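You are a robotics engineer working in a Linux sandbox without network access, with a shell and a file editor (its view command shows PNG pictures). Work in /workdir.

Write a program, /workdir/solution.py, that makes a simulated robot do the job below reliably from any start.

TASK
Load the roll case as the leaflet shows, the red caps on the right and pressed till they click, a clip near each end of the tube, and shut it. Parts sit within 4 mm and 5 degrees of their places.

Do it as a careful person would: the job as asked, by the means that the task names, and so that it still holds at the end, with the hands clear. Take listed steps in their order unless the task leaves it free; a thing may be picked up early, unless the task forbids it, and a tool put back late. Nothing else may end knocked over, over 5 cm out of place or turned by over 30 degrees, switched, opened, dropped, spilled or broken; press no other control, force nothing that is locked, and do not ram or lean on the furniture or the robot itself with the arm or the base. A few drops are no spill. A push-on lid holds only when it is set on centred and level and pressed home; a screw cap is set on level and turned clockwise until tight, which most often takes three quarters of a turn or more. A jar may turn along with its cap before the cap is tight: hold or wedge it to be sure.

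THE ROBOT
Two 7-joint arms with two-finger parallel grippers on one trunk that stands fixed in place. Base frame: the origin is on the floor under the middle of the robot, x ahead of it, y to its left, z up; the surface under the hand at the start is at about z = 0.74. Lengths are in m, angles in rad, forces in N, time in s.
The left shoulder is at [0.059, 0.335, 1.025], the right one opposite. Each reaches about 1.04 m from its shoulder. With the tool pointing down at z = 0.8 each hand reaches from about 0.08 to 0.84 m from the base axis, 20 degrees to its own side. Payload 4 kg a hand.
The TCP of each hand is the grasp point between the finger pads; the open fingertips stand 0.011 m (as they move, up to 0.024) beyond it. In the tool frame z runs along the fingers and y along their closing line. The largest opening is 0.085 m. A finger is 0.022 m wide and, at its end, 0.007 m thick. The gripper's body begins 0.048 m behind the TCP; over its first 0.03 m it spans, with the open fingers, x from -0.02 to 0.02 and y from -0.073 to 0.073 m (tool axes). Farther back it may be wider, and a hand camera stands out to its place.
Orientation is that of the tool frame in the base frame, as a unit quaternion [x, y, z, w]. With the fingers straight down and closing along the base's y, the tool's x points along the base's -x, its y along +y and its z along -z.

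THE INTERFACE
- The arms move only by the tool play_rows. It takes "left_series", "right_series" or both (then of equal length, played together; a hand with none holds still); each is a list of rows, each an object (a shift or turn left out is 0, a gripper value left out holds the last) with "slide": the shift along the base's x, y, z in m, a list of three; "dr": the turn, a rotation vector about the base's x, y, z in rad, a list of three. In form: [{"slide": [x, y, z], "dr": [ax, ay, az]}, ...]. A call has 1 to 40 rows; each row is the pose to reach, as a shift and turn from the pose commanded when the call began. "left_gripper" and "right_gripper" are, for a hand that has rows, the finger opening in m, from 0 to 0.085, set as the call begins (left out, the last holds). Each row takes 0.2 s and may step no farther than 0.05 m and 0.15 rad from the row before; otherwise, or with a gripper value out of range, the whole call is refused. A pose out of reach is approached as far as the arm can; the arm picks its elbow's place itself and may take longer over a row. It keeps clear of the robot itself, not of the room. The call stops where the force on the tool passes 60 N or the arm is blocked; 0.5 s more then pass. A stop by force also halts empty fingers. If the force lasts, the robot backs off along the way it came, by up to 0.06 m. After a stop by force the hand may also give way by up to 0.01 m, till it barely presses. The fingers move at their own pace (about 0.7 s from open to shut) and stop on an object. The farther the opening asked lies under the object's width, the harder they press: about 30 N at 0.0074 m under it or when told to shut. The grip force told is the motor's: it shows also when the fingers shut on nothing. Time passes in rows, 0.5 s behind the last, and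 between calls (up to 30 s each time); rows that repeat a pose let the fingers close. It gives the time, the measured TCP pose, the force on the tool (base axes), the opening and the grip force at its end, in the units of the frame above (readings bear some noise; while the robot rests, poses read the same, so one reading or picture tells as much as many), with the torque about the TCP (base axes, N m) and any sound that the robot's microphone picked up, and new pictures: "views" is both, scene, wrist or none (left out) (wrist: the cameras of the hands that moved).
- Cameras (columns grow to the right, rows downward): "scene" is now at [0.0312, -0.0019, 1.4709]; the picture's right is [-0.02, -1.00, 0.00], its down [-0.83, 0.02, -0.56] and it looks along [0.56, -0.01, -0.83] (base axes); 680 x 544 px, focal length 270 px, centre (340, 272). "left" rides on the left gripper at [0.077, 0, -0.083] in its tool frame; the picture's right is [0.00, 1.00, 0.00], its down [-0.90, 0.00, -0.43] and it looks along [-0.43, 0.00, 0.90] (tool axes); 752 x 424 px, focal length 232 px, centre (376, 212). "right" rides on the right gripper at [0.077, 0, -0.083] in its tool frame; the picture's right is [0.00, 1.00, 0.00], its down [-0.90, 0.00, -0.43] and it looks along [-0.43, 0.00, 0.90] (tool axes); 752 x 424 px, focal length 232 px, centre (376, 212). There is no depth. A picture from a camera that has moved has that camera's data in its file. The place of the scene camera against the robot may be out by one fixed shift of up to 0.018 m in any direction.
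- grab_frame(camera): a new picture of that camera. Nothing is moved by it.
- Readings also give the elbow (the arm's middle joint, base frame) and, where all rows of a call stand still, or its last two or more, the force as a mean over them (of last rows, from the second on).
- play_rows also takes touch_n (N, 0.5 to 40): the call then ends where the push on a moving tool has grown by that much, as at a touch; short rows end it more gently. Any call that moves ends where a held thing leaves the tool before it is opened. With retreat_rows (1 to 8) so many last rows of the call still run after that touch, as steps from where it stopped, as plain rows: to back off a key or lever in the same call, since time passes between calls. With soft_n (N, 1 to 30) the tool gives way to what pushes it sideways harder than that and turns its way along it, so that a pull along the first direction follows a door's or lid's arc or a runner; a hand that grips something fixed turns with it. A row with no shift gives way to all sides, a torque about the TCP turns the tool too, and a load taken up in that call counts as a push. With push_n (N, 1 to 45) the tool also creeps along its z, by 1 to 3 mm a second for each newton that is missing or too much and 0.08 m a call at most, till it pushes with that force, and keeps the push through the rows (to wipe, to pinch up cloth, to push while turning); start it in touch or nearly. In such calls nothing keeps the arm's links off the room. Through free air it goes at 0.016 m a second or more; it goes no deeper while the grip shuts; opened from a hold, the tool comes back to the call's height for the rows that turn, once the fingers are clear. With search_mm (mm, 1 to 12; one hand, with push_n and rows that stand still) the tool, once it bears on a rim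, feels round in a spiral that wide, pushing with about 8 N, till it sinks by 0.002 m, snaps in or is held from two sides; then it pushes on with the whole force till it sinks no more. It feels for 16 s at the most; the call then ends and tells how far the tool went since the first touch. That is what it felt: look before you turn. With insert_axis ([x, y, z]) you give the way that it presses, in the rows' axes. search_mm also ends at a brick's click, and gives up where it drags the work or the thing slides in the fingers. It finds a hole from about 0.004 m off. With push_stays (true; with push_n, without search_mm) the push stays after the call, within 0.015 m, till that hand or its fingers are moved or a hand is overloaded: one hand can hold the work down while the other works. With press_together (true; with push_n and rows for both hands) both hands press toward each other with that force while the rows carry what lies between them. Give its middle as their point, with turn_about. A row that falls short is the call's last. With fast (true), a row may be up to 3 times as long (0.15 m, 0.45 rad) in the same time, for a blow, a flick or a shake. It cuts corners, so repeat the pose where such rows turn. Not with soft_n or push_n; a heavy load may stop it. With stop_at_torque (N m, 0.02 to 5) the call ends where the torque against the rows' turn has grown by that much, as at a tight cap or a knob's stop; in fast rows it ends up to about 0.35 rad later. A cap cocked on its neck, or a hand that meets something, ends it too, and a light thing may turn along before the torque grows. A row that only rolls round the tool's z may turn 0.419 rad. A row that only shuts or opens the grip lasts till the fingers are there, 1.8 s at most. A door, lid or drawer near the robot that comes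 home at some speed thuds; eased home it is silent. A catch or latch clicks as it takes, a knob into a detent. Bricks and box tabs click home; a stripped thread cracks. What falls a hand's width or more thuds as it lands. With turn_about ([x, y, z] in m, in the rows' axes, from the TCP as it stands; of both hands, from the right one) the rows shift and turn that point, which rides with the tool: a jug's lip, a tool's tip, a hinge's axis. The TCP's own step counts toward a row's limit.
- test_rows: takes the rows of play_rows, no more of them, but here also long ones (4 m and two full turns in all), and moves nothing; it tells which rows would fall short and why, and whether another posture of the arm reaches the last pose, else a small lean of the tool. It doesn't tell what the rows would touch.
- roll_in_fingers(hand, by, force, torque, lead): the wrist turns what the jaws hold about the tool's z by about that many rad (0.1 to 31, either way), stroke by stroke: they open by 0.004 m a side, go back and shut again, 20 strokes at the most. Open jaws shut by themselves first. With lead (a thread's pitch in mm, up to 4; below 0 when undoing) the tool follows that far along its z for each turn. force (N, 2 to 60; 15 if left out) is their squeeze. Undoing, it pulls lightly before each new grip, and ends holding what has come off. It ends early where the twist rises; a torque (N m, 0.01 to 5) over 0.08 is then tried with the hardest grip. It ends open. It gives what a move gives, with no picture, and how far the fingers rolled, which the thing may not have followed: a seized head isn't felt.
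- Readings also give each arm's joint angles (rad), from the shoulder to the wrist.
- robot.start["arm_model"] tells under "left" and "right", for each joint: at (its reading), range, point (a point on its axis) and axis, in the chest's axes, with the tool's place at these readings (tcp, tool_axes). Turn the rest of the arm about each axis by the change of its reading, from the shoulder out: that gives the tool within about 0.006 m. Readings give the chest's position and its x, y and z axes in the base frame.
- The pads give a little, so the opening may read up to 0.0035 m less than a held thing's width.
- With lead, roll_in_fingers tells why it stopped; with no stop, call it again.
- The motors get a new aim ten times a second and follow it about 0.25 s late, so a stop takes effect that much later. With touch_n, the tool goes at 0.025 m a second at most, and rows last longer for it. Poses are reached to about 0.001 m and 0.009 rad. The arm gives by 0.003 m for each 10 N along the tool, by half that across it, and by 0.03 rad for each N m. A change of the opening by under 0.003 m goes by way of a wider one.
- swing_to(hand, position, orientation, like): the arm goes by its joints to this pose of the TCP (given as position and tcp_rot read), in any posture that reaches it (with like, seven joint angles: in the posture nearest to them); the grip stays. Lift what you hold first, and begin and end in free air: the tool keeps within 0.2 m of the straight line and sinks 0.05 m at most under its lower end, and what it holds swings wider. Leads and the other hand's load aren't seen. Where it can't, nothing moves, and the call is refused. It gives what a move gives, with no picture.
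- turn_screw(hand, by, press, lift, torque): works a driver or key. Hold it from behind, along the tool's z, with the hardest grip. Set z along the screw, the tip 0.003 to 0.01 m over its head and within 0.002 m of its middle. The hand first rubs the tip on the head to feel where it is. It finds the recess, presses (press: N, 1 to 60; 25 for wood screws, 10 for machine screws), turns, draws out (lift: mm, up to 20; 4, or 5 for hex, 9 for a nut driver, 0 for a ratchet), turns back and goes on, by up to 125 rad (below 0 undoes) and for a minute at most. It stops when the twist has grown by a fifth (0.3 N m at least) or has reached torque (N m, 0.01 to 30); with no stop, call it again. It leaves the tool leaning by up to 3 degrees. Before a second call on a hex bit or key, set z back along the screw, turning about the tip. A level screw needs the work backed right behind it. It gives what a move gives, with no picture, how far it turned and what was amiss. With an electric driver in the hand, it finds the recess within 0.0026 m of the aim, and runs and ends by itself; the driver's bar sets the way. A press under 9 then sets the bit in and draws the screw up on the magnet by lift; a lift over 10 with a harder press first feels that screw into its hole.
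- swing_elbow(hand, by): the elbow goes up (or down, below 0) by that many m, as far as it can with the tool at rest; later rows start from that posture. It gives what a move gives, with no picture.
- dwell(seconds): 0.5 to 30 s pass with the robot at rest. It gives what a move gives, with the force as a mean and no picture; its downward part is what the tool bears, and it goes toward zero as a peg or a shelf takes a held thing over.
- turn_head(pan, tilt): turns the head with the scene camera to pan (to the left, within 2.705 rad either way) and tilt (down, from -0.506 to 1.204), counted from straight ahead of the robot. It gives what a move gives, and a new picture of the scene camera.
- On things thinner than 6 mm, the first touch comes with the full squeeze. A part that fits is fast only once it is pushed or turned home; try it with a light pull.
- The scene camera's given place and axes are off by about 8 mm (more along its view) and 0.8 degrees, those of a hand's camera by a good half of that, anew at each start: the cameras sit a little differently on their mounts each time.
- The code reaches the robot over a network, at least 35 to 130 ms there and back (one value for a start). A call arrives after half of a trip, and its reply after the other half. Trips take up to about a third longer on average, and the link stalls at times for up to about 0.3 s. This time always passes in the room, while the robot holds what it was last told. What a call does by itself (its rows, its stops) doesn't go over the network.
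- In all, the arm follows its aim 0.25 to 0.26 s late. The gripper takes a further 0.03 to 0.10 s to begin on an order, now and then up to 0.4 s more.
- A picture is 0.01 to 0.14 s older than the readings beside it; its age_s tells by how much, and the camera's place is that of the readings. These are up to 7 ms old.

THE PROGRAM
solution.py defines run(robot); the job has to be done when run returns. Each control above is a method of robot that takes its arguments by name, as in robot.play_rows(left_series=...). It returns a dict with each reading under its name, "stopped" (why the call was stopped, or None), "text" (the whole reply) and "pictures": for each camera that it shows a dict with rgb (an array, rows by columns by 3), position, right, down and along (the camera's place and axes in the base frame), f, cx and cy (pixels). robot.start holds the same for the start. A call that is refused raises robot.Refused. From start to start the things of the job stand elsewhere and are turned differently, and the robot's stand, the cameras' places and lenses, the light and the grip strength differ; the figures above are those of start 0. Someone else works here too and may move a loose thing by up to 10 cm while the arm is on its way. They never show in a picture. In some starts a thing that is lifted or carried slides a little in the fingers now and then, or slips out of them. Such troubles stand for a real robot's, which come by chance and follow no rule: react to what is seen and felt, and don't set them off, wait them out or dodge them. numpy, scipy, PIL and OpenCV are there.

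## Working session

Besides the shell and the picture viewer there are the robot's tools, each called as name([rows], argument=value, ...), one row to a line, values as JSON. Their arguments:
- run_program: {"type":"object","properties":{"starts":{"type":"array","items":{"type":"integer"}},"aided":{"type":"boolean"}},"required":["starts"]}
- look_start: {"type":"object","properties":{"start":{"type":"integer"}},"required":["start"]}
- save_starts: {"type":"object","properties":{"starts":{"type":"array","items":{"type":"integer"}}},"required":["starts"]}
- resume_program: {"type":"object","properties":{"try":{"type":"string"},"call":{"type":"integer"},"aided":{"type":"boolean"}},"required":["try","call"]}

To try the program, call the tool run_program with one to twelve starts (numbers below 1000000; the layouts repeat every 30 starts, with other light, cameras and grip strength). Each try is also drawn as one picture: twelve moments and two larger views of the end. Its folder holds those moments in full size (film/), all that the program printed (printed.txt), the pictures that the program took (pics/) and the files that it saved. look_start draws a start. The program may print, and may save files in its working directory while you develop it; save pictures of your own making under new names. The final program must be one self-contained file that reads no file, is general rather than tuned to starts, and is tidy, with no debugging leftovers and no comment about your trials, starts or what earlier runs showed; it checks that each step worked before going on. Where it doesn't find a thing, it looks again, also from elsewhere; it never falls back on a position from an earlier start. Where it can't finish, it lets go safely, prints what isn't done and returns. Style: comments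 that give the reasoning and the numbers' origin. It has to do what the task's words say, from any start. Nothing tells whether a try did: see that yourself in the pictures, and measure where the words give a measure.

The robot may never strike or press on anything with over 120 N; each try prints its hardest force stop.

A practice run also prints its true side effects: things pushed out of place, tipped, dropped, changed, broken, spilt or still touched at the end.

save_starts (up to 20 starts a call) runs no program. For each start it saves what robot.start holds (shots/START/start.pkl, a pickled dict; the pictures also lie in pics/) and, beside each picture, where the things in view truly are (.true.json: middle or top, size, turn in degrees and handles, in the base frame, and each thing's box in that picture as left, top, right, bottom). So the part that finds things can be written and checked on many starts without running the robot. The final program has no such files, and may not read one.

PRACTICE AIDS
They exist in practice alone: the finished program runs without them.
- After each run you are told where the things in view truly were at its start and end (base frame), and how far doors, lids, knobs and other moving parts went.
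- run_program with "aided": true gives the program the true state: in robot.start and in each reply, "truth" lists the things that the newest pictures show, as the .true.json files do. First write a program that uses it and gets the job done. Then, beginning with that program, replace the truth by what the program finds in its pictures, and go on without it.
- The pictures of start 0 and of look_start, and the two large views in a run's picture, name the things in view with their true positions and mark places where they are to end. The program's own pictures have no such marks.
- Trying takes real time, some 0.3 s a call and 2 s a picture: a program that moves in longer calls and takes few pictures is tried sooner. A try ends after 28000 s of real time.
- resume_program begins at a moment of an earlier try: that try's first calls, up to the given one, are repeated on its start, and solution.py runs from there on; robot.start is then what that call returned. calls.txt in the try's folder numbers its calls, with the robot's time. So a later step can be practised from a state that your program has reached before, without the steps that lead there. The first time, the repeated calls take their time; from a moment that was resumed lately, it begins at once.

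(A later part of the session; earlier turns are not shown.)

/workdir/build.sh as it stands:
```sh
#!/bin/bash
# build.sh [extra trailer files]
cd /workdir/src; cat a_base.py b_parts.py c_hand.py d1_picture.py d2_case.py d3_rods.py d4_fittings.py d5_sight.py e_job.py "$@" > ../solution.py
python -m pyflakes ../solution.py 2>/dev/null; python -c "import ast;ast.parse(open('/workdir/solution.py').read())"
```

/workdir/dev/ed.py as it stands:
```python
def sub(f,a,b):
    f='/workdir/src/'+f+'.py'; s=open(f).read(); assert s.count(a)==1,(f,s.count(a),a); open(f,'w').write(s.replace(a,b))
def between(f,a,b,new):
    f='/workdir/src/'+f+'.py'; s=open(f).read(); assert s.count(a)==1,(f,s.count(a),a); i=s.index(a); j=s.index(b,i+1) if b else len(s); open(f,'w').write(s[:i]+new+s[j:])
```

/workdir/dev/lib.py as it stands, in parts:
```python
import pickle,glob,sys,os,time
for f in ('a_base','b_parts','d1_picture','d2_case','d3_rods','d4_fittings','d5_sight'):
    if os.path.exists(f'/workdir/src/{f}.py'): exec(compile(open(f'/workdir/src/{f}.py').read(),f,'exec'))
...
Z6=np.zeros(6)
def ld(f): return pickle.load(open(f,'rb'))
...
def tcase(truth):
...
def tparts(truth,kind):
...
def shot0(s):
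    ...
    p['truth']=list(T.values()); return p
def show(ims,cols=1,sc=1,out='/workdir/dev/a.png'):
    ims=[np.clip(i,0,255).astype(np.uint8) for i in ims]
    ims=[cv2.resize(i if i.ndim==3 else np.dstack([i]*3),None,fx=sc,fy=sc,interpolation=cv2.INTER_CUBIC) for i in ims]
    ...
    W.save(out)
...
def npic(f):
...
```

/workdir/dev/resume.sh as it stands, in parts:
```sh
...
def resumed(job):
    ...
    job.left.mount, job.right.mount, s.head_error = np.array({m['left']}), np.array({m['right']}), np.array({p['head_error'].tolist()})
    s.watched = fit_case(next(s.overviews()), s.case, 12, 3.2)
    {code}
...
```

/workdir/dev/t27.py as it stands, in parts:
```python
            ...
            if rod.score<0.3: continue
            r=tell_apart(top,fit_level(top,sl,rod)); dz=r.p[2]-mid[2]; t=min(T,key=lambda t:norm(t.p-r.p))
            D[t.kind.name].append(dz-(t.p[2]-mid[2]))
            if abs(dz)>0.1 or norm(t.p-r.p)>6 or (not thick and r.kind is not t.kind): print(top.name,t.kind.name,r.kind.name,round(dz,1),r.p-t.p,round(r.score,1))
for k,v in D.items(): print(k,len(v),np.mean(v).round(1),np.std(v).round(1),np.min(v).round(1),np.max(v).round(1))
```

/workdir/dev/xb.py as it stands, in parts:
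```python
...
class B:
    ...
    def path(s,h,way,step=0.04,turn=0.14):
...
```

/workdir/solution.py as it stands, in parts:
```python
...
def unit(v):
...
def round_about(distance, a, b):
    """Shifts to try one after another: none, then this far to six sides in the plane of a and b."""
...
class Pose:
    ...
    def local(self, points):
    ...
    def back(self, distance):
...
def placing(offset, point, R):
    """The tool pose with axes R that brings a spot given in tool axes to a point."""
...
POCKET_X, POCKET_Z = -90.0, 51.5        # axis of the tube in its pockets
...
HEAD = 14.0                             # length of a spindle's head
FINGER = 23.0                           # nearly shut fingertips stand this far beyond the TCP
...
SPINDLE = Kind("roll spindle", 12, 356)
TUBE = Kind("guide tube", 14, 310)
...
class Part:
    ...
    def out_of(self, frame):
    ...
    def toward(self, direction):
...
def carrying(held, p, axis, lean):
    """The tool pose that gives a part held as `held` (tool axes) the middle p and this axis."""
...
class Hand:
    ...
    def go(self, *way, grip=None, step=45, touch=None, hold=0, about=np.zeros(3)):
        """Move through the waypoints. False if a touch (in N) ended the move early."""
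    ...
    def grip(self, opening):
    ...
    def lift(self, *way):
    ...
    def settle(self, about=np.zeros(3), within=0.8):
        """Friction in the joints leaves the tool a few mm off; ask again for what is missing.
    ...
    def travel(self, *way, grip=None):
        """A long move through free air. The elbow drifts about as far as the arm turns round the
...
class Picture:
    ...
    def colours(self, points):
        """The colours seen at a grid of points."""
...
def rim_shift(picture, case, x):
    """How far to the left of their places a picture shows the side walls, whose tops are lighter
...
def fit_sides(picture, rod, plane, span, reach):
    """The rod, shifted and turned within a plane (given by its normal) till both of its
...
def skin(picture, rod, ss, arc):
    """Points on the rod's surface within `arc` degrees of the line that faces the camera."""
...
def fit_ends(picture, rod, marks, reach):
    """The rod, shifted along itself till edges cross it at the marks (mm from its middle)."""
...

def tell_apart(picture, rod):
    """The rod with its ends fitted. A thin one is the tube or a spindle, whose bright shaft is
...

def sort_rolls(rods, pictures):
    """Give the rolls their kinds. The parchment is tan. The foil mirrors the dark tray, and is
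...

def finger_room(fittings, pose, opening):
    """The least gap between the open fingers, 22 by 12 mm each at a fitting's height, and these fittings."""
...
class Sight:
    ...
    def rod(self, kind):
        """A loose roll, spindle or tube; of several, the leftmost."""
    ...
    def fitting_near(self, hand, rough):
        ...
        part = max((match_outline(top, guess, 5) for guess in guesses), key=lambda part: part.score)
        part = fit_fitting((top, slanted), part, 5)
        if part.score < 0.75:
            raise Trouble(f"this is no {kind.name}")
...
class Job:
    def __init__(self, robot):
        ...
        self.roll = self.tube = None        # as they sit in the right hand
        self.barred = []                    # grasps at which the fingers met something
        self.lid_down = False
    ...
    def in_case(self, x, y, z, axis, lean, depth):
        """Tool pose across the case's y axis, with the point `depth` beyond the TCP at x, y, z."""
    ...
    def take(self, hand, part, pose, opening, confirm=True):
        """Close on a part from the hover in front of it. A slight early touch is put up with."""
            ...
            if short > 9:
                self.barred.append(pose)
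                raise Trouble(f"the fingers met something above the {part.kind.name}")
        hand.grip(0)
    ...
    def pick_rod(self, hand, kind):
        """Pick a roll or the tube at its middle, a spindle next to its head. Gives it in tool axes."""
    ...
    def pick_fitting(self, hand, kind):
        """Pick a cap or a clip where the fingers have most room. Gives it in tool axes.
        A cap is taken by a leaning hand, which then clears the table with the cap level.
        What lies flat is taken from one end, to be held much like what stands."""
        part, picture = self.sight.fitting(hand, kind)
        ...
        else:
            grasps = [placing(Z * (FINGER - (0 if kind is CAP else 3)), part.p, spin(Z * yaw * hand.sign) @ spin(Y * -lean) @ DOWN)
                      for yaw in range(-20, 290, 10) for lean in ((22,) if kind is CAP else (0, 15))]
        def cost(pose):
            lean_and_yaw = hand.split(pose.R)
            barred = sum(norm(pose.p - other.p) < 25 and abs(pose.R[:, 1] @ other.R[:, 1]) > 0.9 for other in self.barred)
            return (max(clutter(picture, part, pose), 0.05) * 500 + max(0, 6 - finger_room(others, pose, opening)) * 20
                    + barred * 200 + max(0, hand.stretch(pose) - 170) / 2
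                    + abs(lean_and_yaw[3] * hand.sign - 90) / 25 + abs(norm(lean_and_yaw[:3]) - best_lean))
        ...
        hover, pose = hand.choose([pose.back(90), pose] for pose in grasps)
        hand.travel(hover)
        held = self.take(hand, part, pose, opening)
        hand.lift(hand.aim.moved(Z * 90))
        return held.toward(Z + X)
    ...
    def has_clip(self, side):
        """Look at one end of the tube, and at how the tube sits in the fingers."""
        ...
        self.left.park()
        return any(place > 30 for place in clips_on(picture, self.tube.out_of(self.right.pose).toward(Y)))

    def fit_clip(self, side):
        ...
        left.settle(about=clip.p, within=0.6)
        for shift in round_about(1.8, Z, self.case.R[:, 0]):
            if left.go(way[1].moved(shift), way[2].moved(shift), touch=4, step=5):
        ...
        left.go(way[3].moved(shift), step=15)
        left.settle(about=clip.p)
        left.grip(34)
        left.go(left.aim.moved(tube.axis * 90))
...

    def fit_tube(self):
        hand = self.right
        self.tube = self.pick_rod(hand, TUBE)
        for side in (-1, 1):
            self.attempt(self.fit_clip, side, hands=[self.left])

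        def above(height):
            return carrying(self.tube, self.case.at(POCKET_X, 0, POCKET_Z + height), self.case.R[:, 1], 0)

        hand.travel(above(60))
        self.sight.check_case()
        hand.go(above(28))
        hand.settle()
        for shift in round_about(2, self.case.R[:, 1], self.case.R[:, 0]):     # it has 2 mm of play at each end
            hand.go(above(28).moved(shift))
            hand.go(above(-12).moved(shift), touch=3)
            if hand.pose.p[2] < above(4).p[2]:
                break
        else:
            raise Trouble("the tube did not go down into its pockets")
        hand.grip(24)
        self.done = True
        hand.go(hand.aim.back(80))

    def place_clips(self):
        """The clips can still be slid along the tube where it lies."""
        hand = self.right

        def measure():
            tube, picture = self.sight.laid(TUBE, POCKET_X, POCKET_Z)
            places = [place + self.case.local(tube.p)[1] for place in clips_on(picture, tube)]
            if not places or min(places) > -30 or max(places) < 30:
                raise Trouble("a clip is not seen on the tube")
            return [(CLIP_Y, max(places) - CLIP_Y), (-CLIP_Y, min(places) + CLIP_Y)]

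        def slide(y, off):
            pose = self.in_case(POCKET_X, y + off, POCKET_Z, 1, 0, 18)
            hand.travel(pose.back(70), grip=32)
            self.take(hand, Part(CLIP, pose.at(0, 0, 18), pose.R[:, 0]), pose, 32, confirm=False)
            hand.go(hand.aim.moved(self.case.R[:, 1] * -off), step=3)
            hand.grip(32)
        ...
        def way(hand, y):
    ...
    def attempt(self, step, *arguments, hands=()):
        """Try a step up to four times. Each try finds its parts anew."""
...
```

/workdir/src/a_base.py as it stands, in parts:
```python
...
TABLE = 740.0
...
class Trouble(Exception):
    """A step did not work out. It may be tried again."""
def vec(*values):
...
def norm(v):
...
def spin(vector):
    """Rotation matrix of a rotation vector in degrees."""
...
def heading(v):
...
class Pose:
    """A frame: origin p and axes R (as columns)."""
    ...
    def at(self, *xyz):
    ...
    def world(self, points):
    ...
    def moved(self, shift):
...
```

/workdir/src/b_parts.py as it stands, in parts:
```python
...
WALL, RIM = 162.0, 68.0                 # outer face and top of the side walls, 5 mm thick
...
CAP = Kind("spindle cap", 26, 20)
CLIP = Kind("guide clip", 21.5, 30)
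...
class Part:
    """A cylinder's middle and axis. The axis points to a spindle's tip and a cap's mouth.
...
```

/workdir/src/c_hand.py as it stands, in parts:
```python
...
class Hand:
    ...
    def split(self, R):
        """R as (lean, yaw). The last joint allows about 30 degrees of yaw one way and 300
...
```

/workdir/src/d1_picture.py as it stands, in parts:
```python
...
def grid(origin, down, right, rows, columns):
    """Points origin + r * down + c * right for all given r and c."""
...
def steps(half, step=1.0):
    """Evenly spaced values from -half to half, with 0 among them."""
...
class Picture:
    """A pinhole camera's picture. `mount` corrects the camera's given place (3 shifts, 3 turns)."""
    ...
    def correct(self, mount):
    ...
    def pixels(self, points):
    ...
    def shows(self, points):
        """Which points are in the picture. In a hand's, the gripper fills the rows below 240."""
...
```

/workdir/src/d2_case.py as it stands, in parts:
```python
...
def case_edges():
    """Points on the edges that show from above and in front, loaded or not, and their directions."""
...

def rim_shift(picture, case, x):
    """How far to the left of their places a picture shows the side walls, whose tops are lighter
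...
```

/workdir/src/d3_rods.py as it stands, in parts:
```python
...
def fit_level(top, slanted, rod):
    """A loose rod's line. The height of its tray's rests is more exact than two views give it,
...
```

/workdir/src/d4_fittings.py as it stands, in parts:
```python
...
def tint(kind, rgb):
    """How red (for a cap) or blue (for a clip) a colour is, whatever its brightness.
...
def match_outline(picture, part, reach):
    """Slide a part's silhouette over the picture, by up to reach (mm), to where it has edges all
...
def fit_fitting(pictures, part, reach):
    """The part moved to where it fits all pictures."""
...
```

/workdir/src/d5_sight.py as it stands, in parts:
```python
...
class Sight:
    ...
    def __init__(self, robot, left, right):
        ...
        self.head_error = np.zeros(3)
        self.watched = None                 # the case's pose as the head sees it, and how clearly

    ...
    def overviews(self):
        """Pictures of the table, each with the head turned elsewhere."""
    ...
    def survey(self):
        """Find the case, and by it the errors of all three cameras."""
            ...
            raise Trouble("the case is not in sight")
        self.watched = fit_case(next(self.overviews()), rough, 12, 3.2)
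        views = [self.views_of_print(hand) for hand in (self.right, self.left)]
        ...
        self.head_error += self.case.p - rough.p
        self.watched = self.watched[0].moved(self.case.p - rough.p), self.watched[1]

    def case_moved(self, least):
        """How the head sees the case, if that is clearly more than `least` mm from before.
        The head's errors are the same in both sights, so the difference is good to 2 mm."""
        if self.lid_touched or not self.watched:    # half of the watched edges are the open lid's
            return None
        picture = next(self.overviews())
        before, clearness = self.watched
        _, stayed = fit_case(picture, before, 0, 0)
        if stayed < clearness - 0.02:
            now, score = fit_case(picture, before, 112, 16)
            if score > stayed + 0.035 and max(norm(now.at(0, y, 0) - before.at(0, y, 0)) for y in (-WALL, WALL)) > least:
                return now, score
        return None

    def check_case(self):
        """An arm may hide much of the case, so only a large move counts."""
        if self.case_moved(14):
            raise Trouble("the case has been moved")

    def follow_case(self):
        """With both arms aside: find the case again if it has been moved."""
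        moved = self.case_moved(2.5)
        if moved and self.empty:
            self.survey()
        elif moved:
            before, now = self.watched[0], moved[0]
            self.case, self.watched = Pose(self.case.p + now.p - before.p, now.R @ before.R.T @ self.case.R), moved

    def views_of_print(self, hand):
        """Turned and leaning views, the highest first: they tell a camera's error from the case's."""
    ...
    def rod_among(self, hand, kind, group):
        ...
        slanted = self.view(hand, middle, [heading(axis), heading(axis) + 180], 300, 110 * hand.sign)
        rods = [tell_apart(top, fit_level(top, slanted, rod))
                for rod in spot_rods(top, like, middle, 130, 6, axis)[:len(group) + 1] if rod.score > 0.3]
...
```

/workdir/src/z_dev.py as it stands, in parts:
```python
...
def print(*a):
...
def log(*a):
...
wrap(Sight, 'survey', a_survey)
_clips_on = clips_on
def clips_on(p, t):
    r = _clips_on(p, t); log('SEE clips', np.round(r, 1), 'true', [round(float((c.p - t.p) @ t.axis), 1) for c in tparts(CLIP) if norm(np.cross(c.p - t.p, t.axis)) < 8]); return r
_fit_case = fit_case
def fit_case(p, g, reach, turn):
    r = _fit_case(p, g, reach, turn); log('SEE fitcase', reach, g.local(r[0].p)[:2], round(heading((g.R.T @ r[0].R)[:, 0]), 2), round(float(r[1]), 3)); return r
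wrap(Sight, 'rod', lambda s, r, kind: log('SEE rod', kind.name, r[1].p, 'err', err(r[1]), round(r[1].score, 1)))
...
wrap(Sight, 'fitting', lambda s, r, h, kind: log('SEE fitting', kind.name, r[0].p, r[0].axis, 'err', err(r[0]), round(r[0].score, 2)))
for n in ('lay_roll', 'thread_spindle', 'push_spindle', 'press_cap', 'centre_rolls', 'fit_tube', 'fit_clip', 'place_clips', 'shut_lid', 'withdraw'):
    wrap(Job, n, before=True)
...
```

```bash
cd /workdir; python - <<'E'
import sys; sys.path.insert(0,'/workdir/dev')
from ed import *
between('d2_case','def fit_case','def rim_shift','''def fit_case(picture, guess, reach, turn, marks=None):
    """The case's pose, within reach (mm) and turn of a guess, that puts its edges on the picture's.
    Also gives how well it does, and the contrasts across the edges there. With such marks from an
    earlier picture, it is these that are matched: one edge then cannot be taken for another."""
    points, directions = case_edges()
    shown = picture.shows(guess.world(points))[:, None]
    # The lid is as bright as the table; it stands out by its purple tint.
    look = cv2.GaussianBlur(picture.rgb @ np.float32([[0.33, 3], [0.33, -3], [0.33, 0]]), (0, 0), 0.6)
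    slopes = np.dstack(np.gradient(look, axis=(0, 1)))
    best = guess, -1.0, None
    for step in (4, 1, 0.25):               # each round searches more finely about the best of the one before
        shifts = grid(0, X, Y, steps(reach, step), steps(reach, step)).reshape(-1, 1, 3)
        for case in [Pose(best[0].p, best[0].R @ spin(Z * angle)) for angle in steps(turn, step / 2.5)]:
            spots = case.world(points)
            along = picture.pixels(spots + directions @ case.R.T) - picture.pixels(spots)
            along = along * shown / np.hypot(*along.T)[:, None]
            found = cv2.remap(slopes, picture.pixels(spots + shifts).astype(np.float32), None, cv2.INTER_LINEAR)
            edge = found[..., :2] * along[:, :1] - found[..., 2:] * along[:, 1:]
            edge /= np.linalg.norm(edge, axis=2, keepdims=True) + 5
            fit = np.linalg.norm(edge, axis=2).mean(1) if marks is None else (edge * marks).sum((1, 2)) / np.sum(marks ** 2)
            if fit.max() > best[1]:
                best = case.moved(shifts[fit.argmax(), 0]), fit.max(), edge[fit.argmax()]
        reach, turn = min(reach, step * 1.5), min(turn, step * 0.6)
    return best


''')
sub('d5_sight',"""        self.watched = None                 # the case's pose as the head sees it, and how clearly""",
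"""        self.watched = self.marks = None    # the case's pose as the head sees it, and its edges' contrasts""")
sub('d5_sight',"        self.watched = fit_case(next(self.overviews()), rough, 12, 3.2)","        self.watched, _, self.marks = fit_case(next(self.overviews()), rough, 12, 3.2)")
sub('d5_sight',"        self.watched = self.watched[0].moved(self.case.p - rough.p), self.watched[1]","        self.watched = self.watched.moved(self.case.p - rough.p)")
between('d5_sight','    def case_moved','    def views_of_print','''    def case_moved(self, least):
        """Where the head sees the case, if that is clearly more than `least` mm from before.
        The head's errors are the same in both sights, so the difference is good to 1 mm."""
        if self.lid_touched or not self.watched:    # half of the watched edges are the open lid's
            return None
        picture, before = next(self.overviews()), self.watched
        _, stayed, _ = fit_case(picture, before, 0, 0, self.marks)
        if stayed < 0.95:
            now, score, _ = fit_case(picture, before, 112, 16, self.marks)
            if score > stayed + 0.03 and max(norm(now.at(0, y, 0) - before.at(0, y, 0)) for y in (-WALL, WALL)) > least:
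                return now
        return None

    def check_case(self):
        """An arm may hide much of the case, so only a large move counts."""
        if self.case_moved(8):
            raise Trouble("the case has been moved")

    def follow_case(self):
        """With both arms aside: find the case again if it has been moved."""
        before, now = self.watched, self.case_moved(2)
        if now and self.empty:
            self.survey()
        elif now:
            self.case, self.watched = Pose(self.case.p + now.p - before.p, now.R @ before.R.T @ self.case.R), now

''')
E
sed -i 's/    s.watched = fit_case(next(s.overviews()), s.case, 12, 3.2)/    s.watched, _, s.marks = fit_case(next(s.overviews()), s.case, 12, 3.2)/' dev/resume.sh
sed -i 's/^def fit_case(p, g, reach, turn):/def fit_case(p, g, reach, turn, marks=None):/; s/r = _fit_case(p, g, reach, turn);/r = _fit_case(p, g, reach, turn, marks);/' src/z_dev.py
cat > dev/t29.py <<'E'
exec(open('/workdir/dev/lib.py').read())
import time
# harsh test of large moves: marks from one start, picture from another
R=[]
for d in sorted(glob.glob('/workdir/runs/03[45]_start*')):
    S=sorted(glob.glob(d+'/p00[12]_scene_survey.pkl')); he=ld(sorted(glob.glob(d+'/p*.pkl'))[-1])['head_error']
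    p=ld(S[-1]); q=Picture(p,Z6); q.correct(np.append(he@q.given.R,np.zeros(3))); t=tcase(p['truth'])
    w,s,m=fit_case(q,t,12,3.2); R.append((d[-9:],q,t,w,m))
for a in R:
    for b in R:
        mv=b[2].p-a[2].p; an=heading((a[2].R.T@b[2].R)[:,0])
        if a is b or not 50<norm(mv)<100 or abs(an)>15 or (hash(a[0]+b[0])%3): continue
        t=time.time(); n,s,_=fit_case(b[1],a[3],112,16,a[4]); st=fit_case(b[1],a[3],0,0,a[4])[1]
        print(a[0],b[0],mv[:2],round(an),'err',(n.p-a[3].p-mv)[:2],round(heading((a[3].R.T@n.R)[:,0])-an,1),round(s,2),round(st,2),round(time.time()-t,1))
E
python dev/t29.py | head -30
```

```text
34_start6 4_start64 [-19. -53.] 1 err [-11.25   6.25] -0.4 0.53 0.02 2.0
34_start6 4_start67 [-44. -84.] 3 err [-1.5   1.75] 0.7 0.83 -0.1 1.8
34_start6 4_start88 [24. 83.] -9 err [-10.5   7. ] -1.0 0.63 -0.02 2.0
34_start6 5_start64 [-19. -53.] 1 err [-8.5   4.75] -2.4 0.53 0.02 2.1
34_start6 5_start73 [-33.  67.] 3 err [-2.    1.25] -2.2 0.65 -0.03 2.0
4_start61 4_start64 [-55. -36.] 10 err [-7.75  2.75] -0.5 0.52 0.1 2.0
4_start61 4_start65 [-62.  41.] -2 err [-5.25  5.75] 1.5 0.65 -0.09 2.2
4_start61 5_start64 [-55. -36.] 10 err [-8.    2.75] -0.5 0.53 0.09 2.4
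4_start63 4_start64 [-62.  16.] -14 err [0.25 0.5 ] -0.6 0.74 -0.05 2.1
4_start63 4_start90 [ 5. 78.] -9 err [1.5 2.5] -0.4 0.63 -0.04 2.0
4_start63 5_start64 [-62.  16.] -14 err [-0.5   0.75] -0.7 0.73 -0.06 2.0
4_start65 4_start61 [ 62. -41.] 2 err [ 0.   -1.75] -0.8 0.78 0.02 2.2
4_start67 34_start6 [44. 84.] -3 err [ 1.25 -1.75] -0.7 0.9 -0.07 2.2
4_start90 5_start69 [-83.   8.] 2 err [1.5  0.25] 1.0 0.79 0.06 2.1
4_start90 5_start73 [-81.  58.] -3 err [ 2.25 -0.25] -0.2 0.82 0.03 2.0
4_start90 5_start76 [21. 88.] -3 err [-5.25 -5.  ] 1.0 0.63 0.02 2.1
5_start64 34_start6 [19. 53.] -1 err [13.   -0.75] 1.9 0.42 0.1 2.0
5_start64 4_start61 [55. 36.] -10 err [13.25 -3.25] 0.2 0.47 0.06 2.1
5_start64 4_start65 [-7. 77.] -12 err [3.  1.5] 1.1 0.71 0.12 2.1
5_start64 4_start90 [67. 62.] 5 err [ 1.5  -0.75] -0.4 0.88 0.1 2.0
5_start64 5_start69 [-16.  70.] 7 err [ 2.75 -0.5 ] 0.8 0.96 0.09 2.2
5_start64 5_start90 [67. 62.] 5 err [ 1.25 -0.75] -0.4 0.88 0.11 2.2
5_start69 5_start70 [-39.  44.] 6 err [-12.75  -2.75] -0.4 0.65 -0.03 2.3
5_start70 34_start6 [ 74. -61.] -14 err [3.75 0.75] 1.0 0.61 0.01 2.2
5_start70 5_start69 [ 39. -44.] -6 err [7.75 2.5 ] 0.3 0.58 0.0 2.2
5_start71 34_start6 [-26. -92.] 0 err [ 3.   -0.75] 1.8 0.48 -0.12 2.1
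5_start71 5_start73 [-59. -25.] 3 err [ 3.25 -1.  ] 0.3 0.79 0.04 2.3
5_start72 34_start6 [-65. -46.] -3 err [ 3.   -0.75] 0.8 0.82 -0.06 2.2
5_start72 4_start65 [-91. -22.] -14 err [-2.75  4.5 ] -0.3 0.57 0.06 2.1
5_start72 5_start75 [-32.  82.] 10 err [ 1.25 -1.  ] 0.4 0.77 0.1 2.2
```

```bash
cd /workdir; cat > dev/t30.py <<'E'
exec(open('/workdir/dev/lib.py').read())
for d in sorted(glob.glob('/workdir/runs/03[2345]_start*'))[::-1]:
    fs=sorted(glob.glob(f'{d}/p*_fittingnear.pkl'))
    for a,b in zip(fs,fs[1:]):
        if int(a.split('/')[-1][1:4])+1!=int(b.split('/')[-1][1:4]): continue
        sl,top=npic(a),npic(b)
        for kind in (CAP,CLIP):
          for t in top.truth:
            if t['name']==kind.name and t['tilt']>45 and t['centre'][2]<0.765:
                c=1000*np.array(t['centre'])
                if not (top.shows(c) and sl.shows(c)): continue
                x,y=c[:2]+(1,-1)
                g=[Part(kind, vec(x, y, TABLE + 2 + kind.width / 2), spin(Z * yaw) @ X) for yaw in range(0, 180, 6)]
                part = max((match_outline(top, q, 5) for q in g), key=lambda part: part.score)
                out=[]
                for pitch in (-24,-16,-8,0,8,16,24):
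                    r=fit_fitting((top,sl),Part(kind,part.p,part.axis*math.cos(math.radians(pitch))+Z*math.sin(math.radians(pitch))),5)
                    out.append(round(float(r.score),2))
                print(top.name,kind.name,t['tilt'],out)
E
python dev/t30.py
```

```text
035/70:074 spindle cap 90 [0.9, 0.97, 1.02, 1.05, 1.19, 1.05, 0.85]
035/70:085 guide clip 75 [1.03, 1.19, 1.21, 1.14, 1.07, 0.93, 0.82]
034/6:076 guide clip 72 [0.76, 0.84, 0.83, 0.66, 0.55, 0.47, 0.47]
034/6:082 guide clip 72 [1.11, 1.25, 1.03, 0.81, 0.74, 0.69, 0.67]
034/6:099 guide clip 72 [1.18, 1.2, 1.17, 1.14, 1.11, 1.15, 1.1]
033/87:010 guide clip 90 [0.84, 0.99, 1.09, 1.16, 1.13, 1.02, 0.92]
032/87:010 guide clip 90 [0.86, 1.0, 1.1, 1.17, 1.15, 1.07, 0.94]
032/87:015 guide clip 90 [0.9, 1.03, 1.12, 1.18, 1.14, 1.04, 0.93]
032/87:020 guide clip 90 [0.85, 1.0, 1.07, 1.11, 1.06, 0.96, 0.85]
032/87:030 guide clip 90 [0.84, 1.0, 1.09, 1.13, 1.09, 0.99, 0.88]
032/87:035 guide clip 90 [0.85, 1.01, 1.1, 1.15, 1.1, 0.98, 0.88]
032/87:040 guide clip 90 [0.9, 1.04, 1.14, 1.16, 1.11, 0.99, 0.89]
032/87:050 guide clip 90 [0.85, 0.99, 1.11, 1.14, 1.1, 1.0, 0.89]
032/87:055 guide clip 90 [0.89, 1.04, 1.13, 1.16, 1.13, 1.03, 0.91]
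032/87:060 guide clip 90 [0.84, 0.99, 1.09, 1.14, 1.11, 1.0, 0.87]
```

```bash
cd /workdir; python - <<'E'
exec(open('/workdir/dev/lib.py').read())
for s in range(30):
    T=shot0(s)['truth']; f=[t for t in T if t['name'] in('spindle cap','guide clip')]
    odd=[(t['name'][-4:],t.get('tilt'),round(t['centre'][2]*1000)) for t in f if (t.get('tilt') or 0)>3 or round(t['centre'][2]*1000) not in (754,759)]
    print(s,len(f),odd,end='; ')
E
```

```text
0 5 [(' cap', 0, 750)]; 1 5 [('clip', 0, 755), (' cap', 0, 750)]; 2 5 [(' cap', 0, 750)]; 3 5 [('clip', 0, 755), (' cap', 0, 750)]; 4 5 [('clip', 0, 755), (' cap', 0, 750)]; 5 5 [(' cap', 0, 750)]; 6 5 [('clip', 0, 755)]; 7 5 [('clip', 0, 755), (' cap', 0, 750)]; 8 5 [('clip', 0, 755), (' cap', 0, 750)]; 9 5 [('clip', 0, 755)]; 10 5 [(' cap', 0, 750)]; 11 5 [('clip', 0, 755), (' cap', 0, 750), (' cap', 0, 750)]; 12 5 [('clip', 0, 755), (' cap', 0, 750)]; 13 5 [('clip', 0, 755), (' cap', 0, 750), (' cap', 0, 750)]; 14 5 [('clip', 0, 755), (' cap', 0, 750)]; 15 5 [(' cap', 0, 750), (' cap', 0, 750)]; 16 5 [(' cap', 0, 750)]; 17 5 [('clip', 0, 755), ('clip', 0, 755)]; 18 5 [('clip', 0, 755), (' cap', 0, 750)]; 19 5 [('clip', 0, 755)]; 20 5 [('clip', 0, 755)]; 21 5 [('clip', 0, 755), ('clip', 0, 755), (' cap', 0, 750)]; 22 5 [('clip', 0, 755)]; 23 5 [('clip', 0, 755), (' cap', 0, 750)]; 24 5 [('clip', 0, 755), (' cap', 0, 750)]; 25 5 [('clip', 0, 755), (' cap', 0, 750)]; 26 5 [('clip', 0, 755), (' cap', 0, 750)]; 27 5 [('clip', 90, 750), (' cap', 0, 750)]; 28 5 [('clip', 0, 755), ('clip', 0, 755), (' cap', 0, 750)]; 29 5 [('clip', 0, 755)]; 
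```

```bash
cd /workdir; python - <<'E'
import sys; sys.path.insert(0,'/workdir/dev')
from ed import *
sub('d5_sight',"fit_case(next(self.overviews()), rough, 12, 3.2)","fit_case(next(self.overviews()), rough, 2, 1)")
# --- clips on the tube
between('d4_fittings','def clips_on','def finger_room','''def bears_clip(picture, tube):
    """Whether a blue stretch, more than half a clip long, is on the end the tube's axis points to."""
    ss = steps(170)
    points = skin(picture, Part(CLIP, tube.p, tube.axis), ss, 30)
    blue = tint(CLIP, picture.colours(points).mean(1))
    return np.sum((blue > np.median(blue) + 0.12) & picture.shows(points).all(1) & (ss > 30)) > CLIP.length * 0.6


def clip_places(picture, tube):
    """How far from the laid tube's middle its clips are. From above their blue may be washed out,
    but their flanks stand out from the dark case. The near end of a flank runs on into the
    clip's end face, so it is the far end that is measured."""
    ss, eye = steps(150, 0.5), (picture.eye.p - tube.p) @ tube.axis
    flanks = picture.colours(skin(picture, Part(CLIP, tube.p, tube.axis), ss, 50)[:, [0, -1]])[..., 2].mean(1)
    dark, light = np.percentile(flanks, (50, 92))
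    labels, count = ndimage.label(flanks > max((dark + light) / 2, dark + 30))
    stretches = [ss[labels == k + 1] - eye for k in range(count)]
    ends = [max(stretch, key=abs) for stretch in stretches if np.ptp(stretch) > CLIP.length * 0.6]
    return [eye + end - math.copysign(CLIP.length / 2 - 0.4, end) for end in ends]      # 0.4: its rounded rim


''')
sub('e_job',"        return any(place > 30 for place in clips_on(picture, self.tube.out_of(self.right.pose).toward(Y)))",
"        return bears_clip(picture, self.tube.out_of(self.right.pose).toward(Y))")
sub('e_job',"for place in clips_on(picture, tube)]","for place in clip_places(picture, tube)]")
# --- the tube is the only thin rod left when it is looked for
between('d3_rods','def tell_apart','def sort_rolls','''def tell_apart(picture, rod, wanted):
    """The rod with its ends fitted. A thin one is the tube, which is fetched last, or a spindle,
    whose bright shaft is 32 mm longer. In the tray a spindle's dark head is toward the robot."""
    if rod.kind.width > 20:
        return fit_ends(picture, rod, (-150, 150), 25)
    tube = fit_ends(picture, Part(TUBE, rod.p, rod.axis), (-155, 155), 35)
    shaft = fit_ends(picture, rod, (-171, 171), 35)
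    if wanted is TUBE or tube.score > shaft.score:
        return tube
    axis = shaft.toward(X).axis
    return Part(SPINDLE, shaft.p - axis * HEAD / 2, axis, shaft.score)


''')
sub('d5_sight',"tell_apart(top, fit_level(top, slanted, rod))","tell_apart(top, fit_level(top, slanted, rod), kind)")
sub('d5_sight','''        part = fit_fitting((top, slanted), part, 5)
''','''        axes = [part.axis]
        if part.axis[2] == 0:               # what lies may lean on the tray's rim, by some 15 degrees
            axes = [unit(spin(Z * yaw) @ part.axis + Z * slope) for yaw in (0, -4, 4) for slope in (0, -0.27, 0.27)]
        part = max((fit_fitting((top, slanted), Part(kind, part.p, axis), 5) for axis in axes), key=lambda part: part.score)
''')
# --- grasps
sub('e_job',"        self.barred = []                    # grasps at which the fingers met something","        self.tried = []                     # grasps of caps and clips; a second try takes another")
sub('e_job',"                self.barred.append(pose)\n","")
sub('e_job','''        A cap is taken by a leaning hand, which then clears the table with the cap level.
''','''        A cap is taken by a leaning hand, which then clears the table with the cap level; and near
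        the pads' lower corners, which then stay above the tray's rim, 4 mm under the cap's middle.
''')
sub('e_job',"placing(Z * (FINGER - (0 if kind is CAP else 3)), part.p, spin","placing(vec(6, 0, FINGER + 0.5) if kind is CAP else Z * (FINGER - 3), part.p,\n                              spin")
sub('e_job','''            barred = sum(norm(pose.p - other.p) < 25 and abs(pose.R[:, 1] @ other.R[:, 1]) > 0.9 for other in self.barred)
''','''            likeness = [pose.R[:, 1] @ other.R[:, 1] for other in self.tried if norm(pose.at(0, 0, FINGER) - other.at(0, 0, FINGER)) < 20]
''')
sub('e_job',"+ barred * 200 +","+ sum(140 + 70 * like for like in likeness if abs(like) > 0.9) +")
sub('e_job','''        hand.travel(hover)
        held = self.take(hand, part, pose, opening)''','''        hand.travel(hover)
        self.tried.append(pose)
        held = self.take(hand, part, pose, opening)''')
# --- clip insertion
between('e_job','        for shift in round_about(1.8, Z','        left.settle(about=clip.p)\n        left.grip(34)','''        for shift in round_about(1.8, Z, self.case.R[:, 0]):     # it slides on with under 2 N, or not at all
            if left.go(way[1].moved(shift), way[2].moved(shift), touch=4, step=5) and left.go(way[3].moved(shift), touch=7):
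                break
            left.go(left.aim.moved(tube.axis * ((way[1].p - left.aim.p) @ tube.axis)), step=15)
        else:
            raise Trouble("the clip did not go on")
''')
# --- laying the tube
between('e_job','    def fit_tube','    def place_clips','''    def fit_tube(self):
        self.tube = self.pick_rod(self.right, TUBE)
        for side in (-1, 1):
            self.attempt(self.fit_clip, side, hands=[self.left])
        for y in (0, 2, -2, 0, 4, -4):      # it has 2 mm of play at each end
            if self.lay_tube(y):
                return
            self.has_clip(1)                # an end that met the rim has turned it in the fingers
        raise Trouble("the tube did not go down into its pockets")

    def lay_tube(self, y):
        """The pockets are hardly wider than the tube, which often comes to rest on their lead-ins,
        up to 12 mm high, and rolls in when it is let go. With an end on the rim it is as high,
        and stays so: the fingertips feel for that, and take it up again."""
        hand = self.right

        def above(height):
            return carrying(self.tube, self.case.at(POCKET_X, y, POCKET_Z + height), self.case.R[:, 1], 0)

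        hand.travel(above(60))
        self.sight.check_case()
        hand.go(above(28))
        hand.settle()
        if hand.go(above(-12), touch=3) or not -5 < hand.pose.p[2] - above(0).p[2] < 14:
            hand.go(above(60))
            return False
        hand.grip(24)
        top = self.in_case(POCKET_X, 0, POCKET_Z + TUBE.width / 2, 1, 0, FINGER)
        hand.go(top.back(25))
        hand.grip(5)
        hand.go(top.back(-8), touch=3, step=3)
        high = hand.pose.p[2] - top.p[2]
        hand.go(top.back(25))
        self.done = abs(high) < 5
        if self.done:
            hand.go(top.back(80))
        else:
            pose = self.in_case(POCKET_X, 0, POCKET_Z + high, 1, 0, 15)
            self.tube = self.take(hand, Part(TUBE, pose.at(0, 0, 15), pose.R[:, 0]), pose, 27, confirm=False)
            hand.lift(pose.back(30), pose.back(70))
        return self.done

''')
s=open('/workdir/src/z_dev.py').read()
i=s.index('_clips_on = clips_on'); j=s.index('_fit_case = fit_case')
s=s[:i]+'''def tclips(t): return [round(float((c.p - t.p) @ t.axis), 1) for c in tparts(CLIP) if norm(np.cross(c.p - t.p, t.axis)) < 8]
_clip_places, _bears_clip = clip_places, bears_clip
def clip_places(p, t):
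    r = _clip_places(p, t); log('SEE clips', np.round(r, 1), 'true', tclips(t)); return r
def bears_clip(p, t):
    r = _bears_clip(p, t); log('SEE bears', r, 'true', tclips(t)); return r
'''+s[j:]
s=s.replace("'fit_clip', ","'fit_clip', 'lay_tube', ")
open('/workdir/src/z_dev.py','w').write(s)
E
sed -i 's/tell_apart(top,fit_level(top,sl,rod))/tell_apart(top,fit_level(top,sl,rod),TUBE if len(T)==1 else SPINDLE)/; s/abs(dz)>0.1 or //' dev/t27.py; python dev/t27.py | tail -8
cat > dev/t26.py <<'E'
exec(open('/workdir/dev/lib.py').read())
bad=n=0
for d in sorted(glob.glob('/workdir/runs/03[2345]_start*'))[::-1]:
    for f in sorted(glob.glob(f'{d}/p*left_heldrod.pkl')):
        p=npic(f); T=tparts(p.truth,TUBE)
        if not T: continue
        tube=T[0].toward(Y); n+=1
        true=[round(float((c.p-tube.p)@tube.axis),1) for c in tparts(p.truth,CLIP) if norm(np.cross(c.p-tube.p,tube.axis))<8]
        if bears_clip(p,tube)!=any(t>30 for t in true): print(p.name,true)
    for f in sorted(glob.glob(f'{d}/p*_laid.pkl')):
        p=npic(f); T=tparts(p.truth,TUBE)
        if not T or abs(p.case.local(T[0].p)[0]+90)>5: continue
        part=Part(TUBE,p.case.at(-90,0,51.5),p.case.R[:,1]); p.eye = p.eye.moved(-part.axis * rim_shift(p, p.case, -70))
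        tube = fit_sides(p, part, Z, (-135, 135), 10); tc=tcase(p.truth)
        true=sorted(round(float(tc.local(c.p)[1]),1) for c in tparts(p.truth,CLIP))
        print(p.name,[round(float(min((x-t for t in true),key=abs)),1) for x in clip_places(p,tube)],end=' '); break
print(n)
E
python dev/t26.py; ./build.sh z_dev.py; python -m pyflakes solution.py 2>&1 | head
```

```text
035/70:133 guide tube guide tube 3.0 [-22.49  -0.47   0.02] 2.6
035/70:137 guide tube guide tube 3.4 [-22.75  -0.4    0.43] 2.6
035/70:145 guide tube guide tube 3.0 [-22.47  -0.45   0.05] 2.3
parchment roll 18 -1.0 0.0 -1.0 -1.0
clear film roll 54 -0.0 0.1 -1.0 0.0
aluminium foil roll 36 0.0 0.0 0.0 0.0
roll spindle 122 -0.0 0.0 -0.2 0.0
guide tube 97 0.2 0.7 -1.3 2.7
035/90:103 [-8.4] 035/77:095 [-1.5, 0.7] 035/76:095 [1.2, -0.1] 035/73:095 [-0.3, 0.4] 035/72:095 [-1.3, 0.4] 035/71:101 [1.1, 1.4] 035/69:095 [0.7, 1.3] 035/64:098 [0.4, 1.0] 034/88:100 [0.7, 0.2] 034/67:117 [0.7, 0.5] 034/65:095 [-0.6, 0.2] 034/64:095 [1.4, 0.9] 034/63:115 [0.1, 0.3] 034/61:095 [-0.5, 0.7] 034/6:103 [0.6, 0.8] 033/87:020 [1.7, 0.4] 87
python3.13: No module named pyflakes
```

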